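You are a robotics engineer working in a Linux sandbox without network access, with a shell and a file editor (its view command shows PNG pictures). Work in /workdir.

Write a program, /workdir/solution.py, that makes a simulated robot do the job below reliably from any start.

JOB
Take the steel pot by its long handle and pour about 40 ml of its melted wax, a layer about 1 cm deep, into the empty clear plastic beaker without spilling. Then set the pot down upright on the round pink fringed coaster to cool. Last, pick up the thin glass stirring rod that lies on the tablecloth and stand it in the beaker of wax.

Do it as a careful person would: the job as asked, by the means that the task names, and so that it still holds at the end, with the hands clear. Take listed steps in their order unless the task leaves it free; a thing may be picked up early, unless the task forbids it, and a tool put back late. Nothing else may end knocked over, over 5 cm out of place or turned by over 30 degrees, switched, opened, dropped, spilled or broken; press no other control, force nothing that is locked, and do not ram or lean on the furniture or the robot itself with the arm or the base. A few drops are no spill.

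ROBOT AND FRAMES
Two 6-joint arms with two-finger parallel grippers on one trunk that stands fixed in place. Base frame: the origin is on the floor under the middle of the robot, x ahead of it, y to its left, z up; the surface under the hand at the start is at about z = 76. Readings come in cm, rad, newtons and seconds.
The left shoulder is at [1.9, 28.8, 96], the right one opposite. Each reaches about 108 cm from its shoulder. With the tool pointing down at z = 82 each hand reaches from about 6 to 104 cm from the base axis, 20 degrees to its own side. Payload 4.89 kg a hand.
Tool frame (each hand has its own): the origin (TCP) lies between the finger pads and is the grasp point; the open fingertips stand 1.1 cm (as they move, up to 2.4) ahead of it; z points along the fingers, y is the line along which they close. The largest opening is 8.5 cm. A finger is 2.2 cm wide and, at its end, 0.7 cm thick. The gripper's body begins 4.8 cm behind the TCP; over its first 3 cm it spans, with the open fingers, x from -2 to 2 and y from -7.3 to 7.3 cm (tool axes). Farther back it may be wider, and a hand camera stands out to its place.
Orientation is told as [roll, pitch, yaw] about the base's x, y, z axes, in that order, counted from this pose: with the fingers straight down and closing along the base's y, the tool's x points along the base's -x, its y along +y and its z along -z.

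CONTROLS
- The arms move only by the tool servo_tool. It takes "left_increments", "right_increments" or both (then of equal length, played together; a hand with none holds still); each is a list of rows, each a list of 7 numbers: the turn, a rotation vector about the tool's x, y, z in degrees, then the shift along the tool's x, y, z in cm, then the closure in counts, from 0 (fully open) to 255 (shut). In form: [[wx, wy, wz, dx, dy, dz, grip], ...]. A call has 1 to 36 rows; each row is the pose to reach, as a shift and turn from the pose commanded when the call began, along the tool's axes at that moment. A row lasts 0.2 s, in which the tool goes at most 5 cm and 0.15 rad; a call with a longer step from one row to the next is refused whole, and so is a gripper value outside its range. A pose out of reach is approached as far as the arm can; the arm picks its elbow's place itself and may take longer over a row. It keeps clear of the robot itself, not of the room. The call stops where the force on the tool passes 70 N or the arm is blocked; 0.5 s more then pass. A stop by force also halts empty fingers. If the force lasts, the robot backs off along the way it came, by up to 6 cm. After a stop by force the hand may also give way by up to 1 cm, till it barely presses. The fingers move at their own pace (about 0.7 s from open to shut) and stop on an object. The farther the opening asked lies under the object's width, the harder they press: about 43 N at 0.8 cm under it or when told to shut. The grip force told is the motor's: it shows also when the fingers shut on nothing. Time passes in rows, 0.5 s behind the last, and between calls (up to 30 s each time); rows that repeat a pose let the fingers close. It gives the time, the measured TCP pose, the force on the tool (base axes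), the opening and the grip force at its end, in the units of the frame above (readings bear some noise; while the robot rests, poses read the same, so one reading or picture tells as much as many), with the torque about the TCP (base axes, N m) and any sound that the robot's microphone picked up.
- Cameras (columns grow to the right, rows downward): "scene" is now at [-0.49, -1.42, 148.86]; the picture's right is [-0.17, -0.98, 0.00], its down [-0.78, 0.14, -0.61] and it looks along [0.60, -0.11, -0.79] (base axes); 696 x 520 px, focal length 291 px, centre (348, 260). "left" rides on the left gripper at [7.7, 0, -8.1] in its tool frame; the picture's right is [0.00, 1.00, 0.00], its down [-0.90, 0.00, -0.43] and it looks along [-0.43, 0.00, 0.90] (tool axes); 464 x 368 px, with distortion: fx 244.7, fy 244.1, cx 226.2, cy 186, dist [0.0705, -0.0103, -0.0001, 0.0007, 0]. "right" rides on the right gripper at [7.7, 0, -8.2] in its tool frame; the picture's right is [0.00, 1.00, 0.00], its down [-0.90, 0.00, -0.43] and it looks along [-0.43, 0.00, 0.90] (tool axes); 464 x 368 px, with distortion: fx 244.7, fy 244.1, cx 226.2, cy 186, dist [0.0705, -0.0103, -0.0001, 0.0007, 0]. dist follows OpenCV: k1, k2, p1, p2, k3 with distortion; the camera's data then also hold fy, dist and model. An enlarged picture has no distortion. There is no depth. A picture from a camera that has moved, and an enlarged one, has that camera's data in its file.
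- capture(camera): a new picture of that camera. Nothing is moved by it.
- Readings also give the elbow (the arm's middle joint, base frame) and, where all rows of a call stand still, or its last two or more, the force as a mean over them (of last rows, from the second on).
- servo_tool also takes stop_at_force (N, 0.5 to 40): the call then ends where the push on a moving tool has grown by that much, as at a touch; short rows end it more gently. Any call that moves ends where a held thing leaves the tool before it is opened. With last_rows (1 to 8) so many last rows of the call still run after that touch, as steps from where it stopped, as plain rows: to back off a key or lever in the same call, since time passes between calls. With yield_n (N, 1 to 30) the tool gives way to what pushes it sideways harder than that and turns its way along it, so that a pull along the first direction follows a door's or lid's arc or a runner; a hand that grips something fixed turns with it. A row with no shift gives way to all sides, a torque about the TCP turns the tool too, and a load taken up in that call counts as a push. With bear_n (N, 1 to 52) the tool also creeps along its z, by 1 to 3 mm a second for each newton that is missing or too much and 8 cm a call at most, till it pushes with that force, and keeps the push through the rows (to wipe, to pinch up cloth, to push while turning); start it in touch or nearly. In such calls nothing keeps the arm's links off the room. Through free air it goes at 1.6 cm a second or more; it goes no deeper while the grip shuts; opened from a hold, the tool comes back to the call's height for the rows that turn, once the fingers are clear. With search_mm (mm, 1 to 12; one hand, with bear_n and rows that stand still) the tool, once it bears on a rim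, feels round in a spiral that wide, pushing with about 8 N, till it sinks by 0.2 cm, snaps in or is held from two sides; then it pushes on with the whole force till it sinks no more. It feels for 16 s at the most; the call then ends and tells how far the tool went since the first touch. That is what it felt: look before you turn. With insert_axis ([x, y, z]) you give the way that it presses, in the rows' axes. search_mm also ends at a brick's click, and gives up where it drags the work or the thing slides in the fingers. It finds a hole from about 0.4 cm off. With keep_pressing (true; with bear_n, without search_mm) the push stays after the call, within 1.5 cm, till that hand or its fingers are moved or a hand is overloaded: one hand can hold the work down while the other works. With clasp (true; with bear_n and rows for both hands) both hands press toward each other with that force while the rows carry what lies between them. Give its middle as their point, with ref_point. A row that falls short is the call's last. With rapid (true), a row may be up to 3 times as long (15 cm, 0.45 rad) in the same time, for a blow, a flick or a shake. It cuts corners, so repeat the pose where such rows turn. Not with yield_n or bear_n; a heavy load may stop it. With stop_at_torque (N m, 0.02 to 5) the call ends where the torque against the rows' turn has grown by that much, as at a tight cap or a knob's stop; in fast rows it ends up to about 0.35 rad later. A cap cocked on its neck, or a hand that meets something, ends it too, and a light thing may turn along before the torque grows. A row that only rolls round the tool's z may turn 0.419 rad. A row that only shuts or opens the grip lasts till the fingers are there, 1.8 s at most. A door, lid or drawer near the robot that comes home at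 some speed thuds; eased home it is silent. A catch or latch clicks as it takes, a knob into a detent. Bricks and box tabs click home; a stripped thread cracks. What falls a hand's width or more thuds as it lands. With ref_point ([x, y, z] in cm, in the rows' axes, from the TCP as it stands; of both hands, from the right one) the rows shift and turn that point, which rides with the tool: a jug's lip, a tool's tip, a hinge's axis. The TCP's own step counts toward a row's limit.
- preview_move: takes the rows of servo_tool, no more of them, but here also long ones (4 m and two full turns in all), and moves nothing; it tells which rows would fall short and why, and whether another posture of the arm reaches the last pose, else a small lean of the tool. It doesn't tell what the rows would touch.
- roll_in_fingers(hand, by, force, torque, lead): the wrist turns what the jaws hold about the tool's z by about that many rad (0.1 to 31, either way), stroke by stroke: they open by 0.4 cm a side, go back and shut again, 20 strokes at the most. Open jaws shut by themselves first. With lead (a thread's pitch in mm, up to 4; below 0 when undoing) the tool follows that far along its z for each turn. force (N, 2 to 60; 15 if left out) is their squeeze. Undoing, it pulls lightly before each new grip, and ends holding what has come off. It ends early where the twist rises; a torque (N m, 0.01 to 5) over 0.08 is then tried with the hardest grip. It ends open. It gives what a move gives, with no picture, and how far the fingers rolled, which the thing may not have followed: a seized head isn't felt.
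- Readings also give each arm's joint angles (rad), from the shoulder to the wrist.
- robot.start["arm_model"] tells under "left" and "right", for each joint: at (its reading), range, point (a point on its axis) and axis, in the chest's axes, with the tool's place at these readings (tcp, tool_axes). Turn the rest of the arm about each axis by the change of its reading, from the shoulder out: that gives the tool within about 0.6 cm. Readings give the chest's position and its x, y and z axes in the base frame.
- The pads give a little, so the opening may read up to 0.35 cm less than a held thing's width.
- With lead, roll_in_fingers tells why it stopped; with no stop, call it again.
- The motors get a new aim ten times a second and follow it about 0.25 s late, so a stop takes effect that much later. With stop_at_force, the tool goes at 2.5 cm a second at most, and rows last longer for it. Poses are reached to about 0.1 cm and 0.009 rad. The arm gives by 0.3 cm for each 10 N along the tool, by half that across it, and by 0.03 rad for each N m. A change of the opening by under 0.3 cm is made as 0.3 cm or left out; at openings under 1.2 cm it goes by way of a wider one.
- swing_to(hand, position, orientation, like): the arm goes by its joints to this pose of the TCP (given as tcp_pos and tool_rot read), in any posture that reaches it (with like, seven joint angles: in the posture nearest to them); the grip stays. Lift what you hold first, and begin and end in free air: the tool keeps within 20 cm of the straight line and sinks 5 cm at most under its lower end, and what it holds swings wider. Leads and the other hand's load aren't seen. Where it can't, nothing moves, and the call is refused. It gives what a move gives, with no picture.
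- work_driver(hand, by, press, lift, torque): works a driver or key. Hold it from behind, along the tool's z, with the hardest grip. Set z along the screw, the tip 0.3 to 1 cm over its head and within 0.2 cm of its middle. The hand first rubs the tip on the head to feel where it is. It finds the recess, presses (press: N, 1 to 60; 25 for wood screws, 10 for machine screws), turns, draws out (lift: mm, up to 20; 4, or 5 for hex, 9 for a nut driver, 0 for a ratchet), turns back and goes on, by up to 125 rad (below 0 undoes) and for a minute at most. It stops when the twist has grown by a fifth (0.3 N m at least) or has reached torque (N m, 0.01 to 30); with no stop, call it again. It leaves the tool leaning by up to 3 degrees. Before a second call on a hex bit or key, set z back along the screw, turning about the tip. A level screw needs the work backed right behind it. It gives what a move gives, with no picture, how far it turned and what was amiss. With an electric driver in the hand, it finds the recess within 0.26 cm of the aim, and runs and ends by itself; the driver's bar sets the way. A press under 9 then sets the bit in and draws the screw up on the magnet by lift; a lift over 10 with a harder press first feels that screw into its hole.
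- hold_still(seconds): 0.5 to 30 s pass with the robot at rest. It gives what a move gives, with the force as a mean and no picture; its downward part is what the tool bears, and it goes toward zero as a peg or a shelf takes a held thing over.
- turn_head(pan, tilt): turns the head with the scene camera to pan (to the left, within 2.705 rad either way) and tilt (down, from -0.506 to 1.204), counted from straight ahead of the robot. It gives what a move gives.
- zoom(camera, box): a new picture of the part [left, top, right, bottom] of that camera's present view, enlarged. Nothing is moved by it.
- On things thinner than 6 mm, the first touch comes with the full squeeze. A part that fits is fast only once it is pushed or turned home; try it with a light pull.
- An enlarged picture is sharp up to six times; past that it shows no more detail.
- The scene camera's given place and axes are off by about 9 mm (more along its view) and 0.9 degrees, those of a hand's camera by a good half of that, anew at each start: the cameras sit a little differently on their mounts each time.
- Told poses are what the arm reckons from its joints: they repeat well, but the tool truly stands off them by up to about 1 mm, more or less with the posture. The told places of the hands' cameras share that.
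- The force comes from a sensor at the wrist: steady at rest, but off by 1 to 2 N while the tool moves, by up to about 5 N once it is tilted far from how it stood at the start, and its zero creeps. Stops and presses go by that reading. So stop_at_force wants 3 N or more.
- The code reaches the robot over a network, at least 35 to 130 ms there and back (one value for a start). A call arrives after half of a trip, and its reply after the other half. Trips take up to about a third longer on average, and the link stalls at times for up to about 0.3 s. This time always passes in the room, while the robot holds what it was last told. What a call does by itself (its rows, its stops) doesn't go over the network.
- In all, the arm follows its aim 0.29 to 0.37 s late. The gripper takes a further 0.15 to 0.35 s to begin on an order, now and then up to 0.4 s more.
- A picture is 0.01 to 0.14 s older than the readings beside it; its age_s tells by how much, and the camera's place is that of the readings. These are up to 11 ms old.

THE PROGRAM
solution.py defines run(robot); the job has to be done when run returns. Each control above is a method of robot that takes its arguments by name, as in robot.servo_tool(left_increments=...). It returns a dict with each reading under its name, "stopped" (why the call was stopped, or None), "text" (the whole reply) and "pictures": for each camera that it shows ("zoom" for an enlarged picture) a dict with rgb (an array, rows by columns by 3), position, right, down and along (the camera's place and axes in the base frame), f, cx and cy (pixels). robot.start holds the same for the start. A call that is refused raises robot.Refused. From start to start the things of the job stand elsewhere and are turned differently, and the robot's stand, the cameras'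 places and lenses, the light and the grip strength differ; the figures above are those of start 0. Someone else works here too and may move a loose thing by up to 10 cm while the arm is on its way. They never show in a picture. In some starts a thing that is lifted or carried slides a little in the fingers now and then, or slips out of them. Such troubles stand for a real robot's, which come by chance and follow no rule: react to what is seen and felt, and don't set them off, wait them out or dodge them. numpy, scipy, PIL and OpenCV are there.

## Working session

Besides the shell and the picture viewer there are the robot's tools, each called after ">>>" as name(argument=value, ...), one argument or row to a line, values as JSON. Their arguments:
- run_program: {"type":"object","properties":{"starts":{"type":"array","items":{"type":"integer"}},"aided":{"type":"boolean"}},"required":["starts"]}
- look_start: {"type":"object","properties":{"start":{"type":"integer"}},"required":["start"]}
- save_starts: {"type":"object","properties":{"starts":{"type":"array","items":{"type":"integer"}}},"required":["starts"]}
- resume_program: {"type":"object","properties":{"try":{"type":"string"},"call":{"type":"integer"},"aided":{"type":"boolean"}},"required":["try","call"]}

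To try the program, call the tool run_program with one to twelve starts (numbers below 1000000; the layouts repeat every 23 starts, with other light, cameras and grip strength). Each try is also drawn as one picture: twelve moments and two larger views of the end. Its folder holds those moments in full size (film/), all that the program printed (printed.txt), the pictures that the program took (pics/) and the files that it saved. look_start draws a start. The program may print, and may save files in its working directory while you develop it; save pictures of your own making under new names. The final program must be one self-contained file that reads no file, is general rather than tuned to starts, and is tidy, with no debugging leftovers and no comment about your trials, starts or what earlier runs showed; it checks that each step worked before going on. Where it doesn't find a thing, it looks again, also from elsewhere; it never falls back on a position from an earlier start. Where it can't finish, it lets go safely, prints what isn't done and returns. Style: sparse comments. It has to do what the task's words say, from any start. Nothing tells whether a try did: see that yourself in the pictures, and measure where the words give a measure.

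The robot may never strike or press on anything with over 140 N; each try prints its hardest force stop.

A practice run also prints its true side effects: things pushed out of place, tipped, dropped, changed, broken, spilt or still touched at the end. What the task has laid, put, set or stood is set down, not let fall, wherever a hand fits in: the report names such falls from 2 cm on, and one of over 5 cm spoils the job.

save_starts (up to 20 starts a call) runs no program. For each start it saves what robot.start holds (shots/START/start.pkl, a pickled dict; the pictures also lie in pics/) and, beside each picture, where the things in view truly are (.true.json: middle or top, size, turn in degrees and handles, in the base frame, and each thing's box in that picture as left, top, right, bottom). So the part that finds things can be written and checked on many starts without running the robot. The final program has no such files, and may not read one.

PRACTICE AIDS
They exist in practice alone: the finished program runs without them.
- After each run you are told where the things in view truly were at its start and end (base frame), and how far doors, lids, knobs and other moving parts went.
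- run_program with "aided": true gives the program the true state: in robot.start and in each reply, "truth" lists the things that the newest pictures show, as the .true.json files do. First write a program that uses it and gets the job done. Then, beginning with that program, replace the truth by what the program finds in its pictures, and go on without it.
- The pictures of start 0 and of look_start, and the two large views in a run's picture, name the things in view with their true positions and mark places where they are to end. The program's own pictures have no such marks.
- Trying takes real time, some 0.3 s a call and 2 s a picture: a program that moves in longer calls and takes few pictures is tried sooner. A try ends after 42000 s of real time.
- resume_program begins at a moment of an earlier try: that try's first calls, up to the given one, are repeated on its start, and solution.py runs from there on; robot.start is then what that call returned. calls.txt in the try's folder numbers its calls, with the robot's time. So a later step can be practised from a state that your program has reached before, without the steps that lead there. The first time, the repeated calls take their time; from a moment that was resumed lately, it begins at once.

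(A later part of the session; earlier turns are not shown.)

```bash
cd /workdir; head -48 runs/011_start1/printed.txt | cut -c1-190; cat runs/012_start2/printed.txt | grep fit_held | cut -c1-160;  cat runs/012_start0/printed.txt | grep fit_held | cut -c1-160
```

```text
[0.559, 0.408, 0.0, 1.77, 0.571, -1.499, -1.515]
True
shut 18.2 held [0.36, 0.16, 0.48, -0.04, 0.07, 0.09] 0.48 err [-0. -0. -0.] 0.7 0 0.44 [1.4, 1.2, 0.5] [-0.04, 0.27, -0.13]
lift 20.9 held [0.44, 0.0, 0.35, -0.08, 0.06, 0.09] 0.48 err [-0.  0. -0.] 0.7 0 0.44 [1.4, 1.3, -2.7] [0.12, 0.2, -0.14]
up 23.7 held [0.81, 0.18, 0.51, -0.04, 0.05, 0.03] 0.5 err [-0.1 -0.   0. ] 1.0 0 0.44 [1.2, 1.4, -2.1] [0.06, 0.25, -0.14]
over 29.6 held [0.11, 2.46, 1.81, 0.39, 0.37, 0.18] 0.5 err [-0.6 -0.5  0.4] 2.6 2 0.48 [1.1, 2.3, -1.8] [-0.03, 0.35, -0.23]
tilt30 39.9 held [0.45, 1.98, 5.06, 0.61, 0.43, 0.08] 0.48 err [-0.7 -0.7  0.9] 29.8 30 0.44 [1.1, 1.3, -2.7] [-0.02, 0.32, -0.12]
(33.0 0.00) (36.0 0.00) (39.0 0.00) (40.5 0.00) (42.0 0.00) 
pour 53.8 held [-0.27, 2.3, 5.06, 0.65, 0.49, 0.06] 0.43 err [-0.7 -0.4  1.1] 43.0 42 0.44 [1.4, 1.4, -2.0] [-0.07, 0.41, -0.11]
(43.5 0.00) (45.0 0.00) (46.5 0.24) (47.5 0.52) (48.5 0.72) 
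pour 67.4 held [0.69, 1.27, 4.81, 0.85, 0.81, -0.08] 0.34 err [-0.8 -0.4  1.1] 47.8 48 0.44 [0.6, 1.1, -2.3] [-0.04, 0.24, -0.15]
(49.5 0.92) (50.5 1.02) (51.2 1.14) final 1.180000000000001
back 85.1 held [0.33, 2.42, 6.31, 0.64, 0.41, 0.06] 0.47 err [-0.9 -1.2  0.3] 1.0 0 0.44 [1.4, 1.6, -1.2] [-0.05, 0.31, -0.14]
above 95.3 held [1.03, 2.35, 9.96, 0.85, 0.38, -0.01] 0.6 err [-1.2 -1.7  0.4] 0.7 1 0.48 [0.8, 2.1, -1.8] [0.03, 0.22, -0.28]
(37.7, 1.8) 8 []
(37.7, 1.8) 15 [-15, 0]
(42.8, 15.2) 8 [-15, 0, 15, 30, 45]
(42.8, 15.2) 15 [-15, 0, 15, 30, 45]
(48, -11.3) 8 [-60, -45, -30, -15]
(48, -11.3) 15 [-60, -45, -30, -15]
(53.2, 7.2) 8 [-45, -30, -15, 0, 15, 30]
(53.2, 7.2) 15 [-45, -30, -15, 0, 15, 30]
(64, 13.3) 8 [-15, 0, 15, 30, 45]
(64, 13.3) 15 [-15, 0, 15, 30, 45]
(50, -6.5) 8 [-60, -45, -30, -15, 15]
(50, -6.5) 15 [-45, -30, -15, 0, 15]
(40, -12) 8 [-45]
(40, -12) 15 [-45, -30, -15]
(60, -20) 8 [-60, -45, -30, -15, 0]
(60, -20) 15 [-60, -45, -30, -15, 0]
above4 115.8 held [1.5, 2.72, 9.81, 0.85, 0.44, 0.03] 0.56 err [-1.2 -1.5  0.8] 9.7 10 0.48 [1.5, 1.8, -1.5] [-0.08, 0.29, -0.15]
1.0 [1.2, 1.2, -2.1] [0.0, 0.23, -0.13]
0.4 [0.9, 1.6, -1.3] [-0.06, 0.29, -0.2]
0.2 [1.5, 2.2, -1.5] [-0.06, 0.28, -0.22]
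0 [0.7, 1.7, -1.3] [-0.06, 0.3, -0.22]
-0.2 [1.5, 1.6, -1.6] [-0.04, 0.26, -0.16]
-0.4 [0.1, 1.4, 0.0] [-0.05, 0.1, -0.25]
down 134.0 held [1.11, 1.78, 10.02, 0.88, 0.41, -0.1] 0.56 err [-1.1 -1.5  0.7] 10.3 10 0.44 [1.6, 2.0, -2.3] [0.0, 0.21, -0.18]
open 1.5 136.7 held [10.12, 3.37, 6.79, 0.76, 0.32, -0.38] 0.56 err [-1.  -1.4  1.2] 5.6 5 1.48 [1.0, 1.6, -0.5] [-0.05, 0.01, -0.18]
open 2.5 138.5 held [10.1, 1.59, 6.91, 0.57, 0.32, -0.88] 0.57 err [-0.8 -1.3  1.3] 3.9 4 2.52 [1.1, 1.6, -0.9] [-0.02, -0.03, -0.17]
open 3.5 140.4 held [10.17, 0.11, 7.32, 0.48, 0.24, -1.34] 0.56 err [-0.7 -1.3  1.5] 2.5 2 3.52 [1.2, 1.8, -0.8] [-0.04, -0.02, -0.19]
open 4.5 142.1 held [10.51, -1.52, 7.56, 0.29, 0.17, -1.82] 0.56 err [-0.6 -1.3  1.8] 0.8 1 4.52 [1.2, 1.8, -1.1] [-0.02, -0.06, -0.19]
{'name': 'melting pot', 'centre': [50.1, -0.6, 79.6], 'size': [12.4, 28.9, 6.5], 'yaw': -99.0, 'tilt': 0, 'foot_top_z': [76.4, 82.9], 'handles': [[41.8, 0.7, 82.3]]} [55.6 -1.1 76. ] [55.038
[68]   fit_held_pot 0.80 err [0.0, 0.1, 0.1] tilt 1.2/1 slide [0.5, -0.7, -0.1] [-0.12, -0.03, 0.03] w 0.44
[77]   fit_held_pot 0.80 err [0.0, -0.0, 0.1] tilt 0.5/0 slide [0.7, -0.2, -0.4] [-0.12, -0.09, 0.07] w 0.44
[84]   fit_held_pot 0.74 err [-0.2, 0.2, 0.2] tilt 2.3/0 slide [3.0, 0.1, -0.6] [-0.37, 0.0, 0.23] w 0.44
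[87]   fit_held_pot 0.81 err [-0.1, 0.0, 0.2] tilt 22.4/23 slide [0.7, 0.3, 0.7] [-0.14, -0.23, 0.25] w 0.44
[101]   fit_held_pot 0.86 err [-0.0, 0.0, 0.1] tilt 9.9/10 slide [0.3, -0.3, -0.2] [-0.13, -0.02, 0.07] w 0.44
[104]   fit_held_pot 0.84 err [0.0, 0.1, -0.0] tilt 9.8/10 slide [0.8, -0.2, 0.1] [-0.09, -0.02, 0.02] w 0.44
[68]   fit_held_pot 0.78 err [0.1, -0.1, 0.1] tilt 1.1/1 slide [0.4, -0.6, 0.2] [0.14, 0.01, 0.2] w 0.43
[77]   fit_held_pot 0.81 err [0.0, -0.1, 0.1] tilt 0.1/0 slide [0.3, -0.3, 0.3] [0.08, -0.09, 0.22] w 0.43
[84]   fit_held_pot 0.77 err [0.4, -0.0, -0.1] tilt 2.1/0 slide [2.2, -0.1, 1.0] [0.41, -0.1, 0.06] w 0.43
[87]   fit_held_pot 0.80 err [-0.1, -0.1, 0.3] tilt 22.0/22 slide [0.4, -0.3, 0.6] [0.03, -0.18, 0.29] w 0.43
[101]   fit_held_pot 0.87 err [-0.1, -0.1, 0.1] tilt 10.0/10 slide [-0.1, -0.6, 0.1] [-0.06, -0.02, 0.22] w 0.43
[103]   fit_held_pot 0.86 err [0.1, -0.0, 0.1] tilt 9.6/10 slide [0.6, -0.7, 0.2] [0.02, 0.01, 0.21] w 0.43
```

```bash
cd /workdir; sed -n 20,40p runs/012_start2/calls.txt | tr '\n' ';'; cat > solution.py <<'E'
import numpy as np
def run(robot):
    def tr():
        s=robot.capture(camera='left'); return [(t['centre'],t['yaw'],t['tilt']) for t in s.get('truth',[]) if t['name']=='melting pot']
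    def mv(dy,dz,g,n=4): return robot.servo_tool(right_increments=[[0,0,0,0,dy*k/n,dz*k/n,g] for k in range(1,n+1)])
    print(robot.start['right_tcp_pos'],robot.start['right_grip_width'],tr())
    now=0
    for off in (0,0.8,1.2,1.5,1.8,-0.6,-1.0,-1.3,-1.6,-2.0):
        mv(0,-(off-now),120); now=off
        mv(0,0,205,1); s=mv(0,0,255,1); w0=s['right_grip_width']
        s=mv(1.0,0,255); s=robot.hold_still(seconds=1)
        print('off',off,'w',w0,s['right_grip_width'],'gf',s['right_grasp_force'],s['right_tcp_pos'],tr())
        mv(-1.0,0,255); mv(0,0,205,1); mv(0,0,120,1)
        print('   after',tr())
E
```

```text
20 32.5 s servo_tool;21 48.4 s servo_tool;22 48.5 s zoom;23 48.5 s zoom;24 52.8 s swing_to;25 54.3 s servo_tool;26 55.6 s servo_tool;27 55.7 s zoom;28 55.8 s zoom;29 57.8 s servo_tool;30 60.6 s servo_tool;31 60.6 s zoom;32 60.8 s zoom;33 66.4 s servo_tool;34 68.1 s servo_tool;35 68.2 s zoom;36 68.3 s zoom;37 70.3 s servo_tool;38 75.1 s servo_tool;39 77.0 s servo_tool;40 77.1 s zoom;
```

>>> resume_program(
  try="012_start2",
  call=30,
  aided=true,
)

```text
start 2: the program ran to its end; ended at 182 s after 101 calls; force stops 0; side effects: none; picture: runs/016_start2/film.png
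truly, at the start (base frame, cm): melting pot middle [82.3, 16.1, 86.4], turned -90.0 degrees; plastic beaker middle [81.8, -0.5, 81.6], turned -132.0 degrees; fringed coaster middle [57.0, -3.2, 76.2], turned 155.0 degrees; glass stirring rod middle [48.0, -18.0, 76.2], turned -90.0 degrees; wax beaker top [81.8, -0.5, 77.5], turned -132.0 degrees; power strip switch middle [66.9, 31.2, 79.0], turned to 12.0 degrees (shut -12.0, open 12.0); paper tissue middle [72.4, -15.2, 76.5], its own corners [[73.8, -10.4, 76.2], [73.4, -10.4, 76.2], [73.4, -10.4, 76.3], [73.8, -10.5, 76.4]], 28% lying open; paper tissue middle [73.1, -16.4, 76.7], its own corners [[73.5, -11.4, 76.6], [73.1, -11.4, 76.6], [73.1, -11.4, 76.7], [73.5, -11.5, 76.7]], 29% lying open; paper tissue middle [72.3, -13.7, 76.2], its own corners [[74.5, -9.2, 76.0], [74.1, -9.1, 76.1], [74.0, -9.1, 76.1], [74.4, -9.3, 76.2]], 29% lying open
truly, at the end (base frame, cm): melting pot middle [82.6, 16.4, 86.4], turned -90.0 degrees; plastic beaker middle [81.8, -0.5, 81.6], turned -132.0 degrees; fringed coaster middle [57.0, -3.2, 76.2], turned 155.0 degrees; glass stirring rod middle [48.0, -18.0, 76.2], turned -90.0 degrees; heat dial middle [83.6, 9.9, 78.2], turned to 0.0 degrees (shut 0.0, open 180.0); hot plate middle [88.0, 16.0, 79.6], turned -90.0 degrees; hot plate plug middle [75.0, 31.3, 79.0], turned -90.0 degrees; hot plate cord middle [68.8, 25.7, 74.9]; power strip middle [71.3, 31.3, 77.4], turned -90.0 degrees; empty tealight tin middle [81.3, 35.2, 84.7], turned -74.0 degrees; power strip switch middle [66.9, 31.2, 79.0], turned to 12.0 degrees (shut -12.0, open 12.0); empty tealight tin middle [85.1, 34.5, 87.2], turned -80.0 degrees; empty tealight tin middle [82.5, 35.6, 86.8],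 turned -93.0 degrees; empty tealight tin middle [80.3, 37.2, 84.0], turned -91.0 degrees; empty tealight tin middle [84.8, 36.4, 84.5], turned -89.0 degrees; empty tealight tin middle [86.7, 32.9, 78.5], turned -9.0 degrees
truly, parts that move: power strip switch turns from -12 (shut) to 12 (open) degrees: 12 at the start, 12 to 12 on the way, 12 at the end; heat dial turns from 0 (shut) to 180 (open) degrees: 0 at the start, 0 to 0 on the way, 0 at the end
[74.92, 15.96, 88.92] 4.52 [([82.3, 16.1, 86.4], -90.0, 0)]
off 0 w 0.44 0.44 gf 22.1 [74.99, 16.0, 89.86] [([82.4, 16.2, 87.4], -90.0, 0)]
   after [([82.4, 16.2, 86.4], -90.0, 0)]
off 0.8 w 0.44 0.44 gf 22.7 [74.57, 15.27, 89.94] [([82.4, 16.2, 87.2], -89.0, 1)]
   after [([82.4, 16.2, 86.4], -90.0, 0)]
off 1.2 w 0.44 0.44 gf 23.0 [74.35, 14.94, 89.9] [([82.4, 16.2, 87.2], -90.0, 1)]
   after [([82.4, 16.2, 86.4], -89.0, 0)]
off 1.5 w 0.4 0.4 gf 21.5 [74.18, 14.68, 89.97] [([82.4, 16.2, 87.4], -89.0, 1)]
   after [([82.5, 16.1, 86.4], -90.0, 0)]
off 1.8 w 0.4 0.44 gf 21.9 [74.03, 14.44, 89.96] [([82.5, 16.0, 87.2], -88.0, 5)]
   after [([82.5, 16.0, 86.4], -90.0, 0)]
off -0.6 w 0.44 0.44 gf 21.7 [75.31, 16.46, 89.87] [([82.6, 16.0, 87.4], -90.0, 1)]
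   after [([82.5, 16.0, 86.4], -90.0, 0)]
off -1.0 w 0.4 0.4 gf 21.6 [75.51, 16.83, 89.84] [([82.5, 16.0, 87.3], -91.0, 3)]
   after [([82.5, 16.1, 86.4], -90.0, 0)]
off -1.3 w 0.4 0.4 gf 21.7 [75.71, 17.05, 89.85] [([82.6, 16.1, 87.3], -91.0, 3)]
   after [([82.5, 16.2, 86.4], -90.0, 0)]
off -1.6 w 0.4 0.4 gf 21.4 [75.79, 17.33, 89.85] [([82.5, 16.2, 87.3], -91.0, 3)]
   after [([82.6, 16.3, 86.4], -90.0, 0)]
off -2.0 w 0.4 0.4 gf 21.3 [76.1, 17.72, 89.83] [([82.6, 16.4, 87.3], -91.0, 3)]
   after [([82.6, 16.4, 86.4], -90.0, 0)]
```

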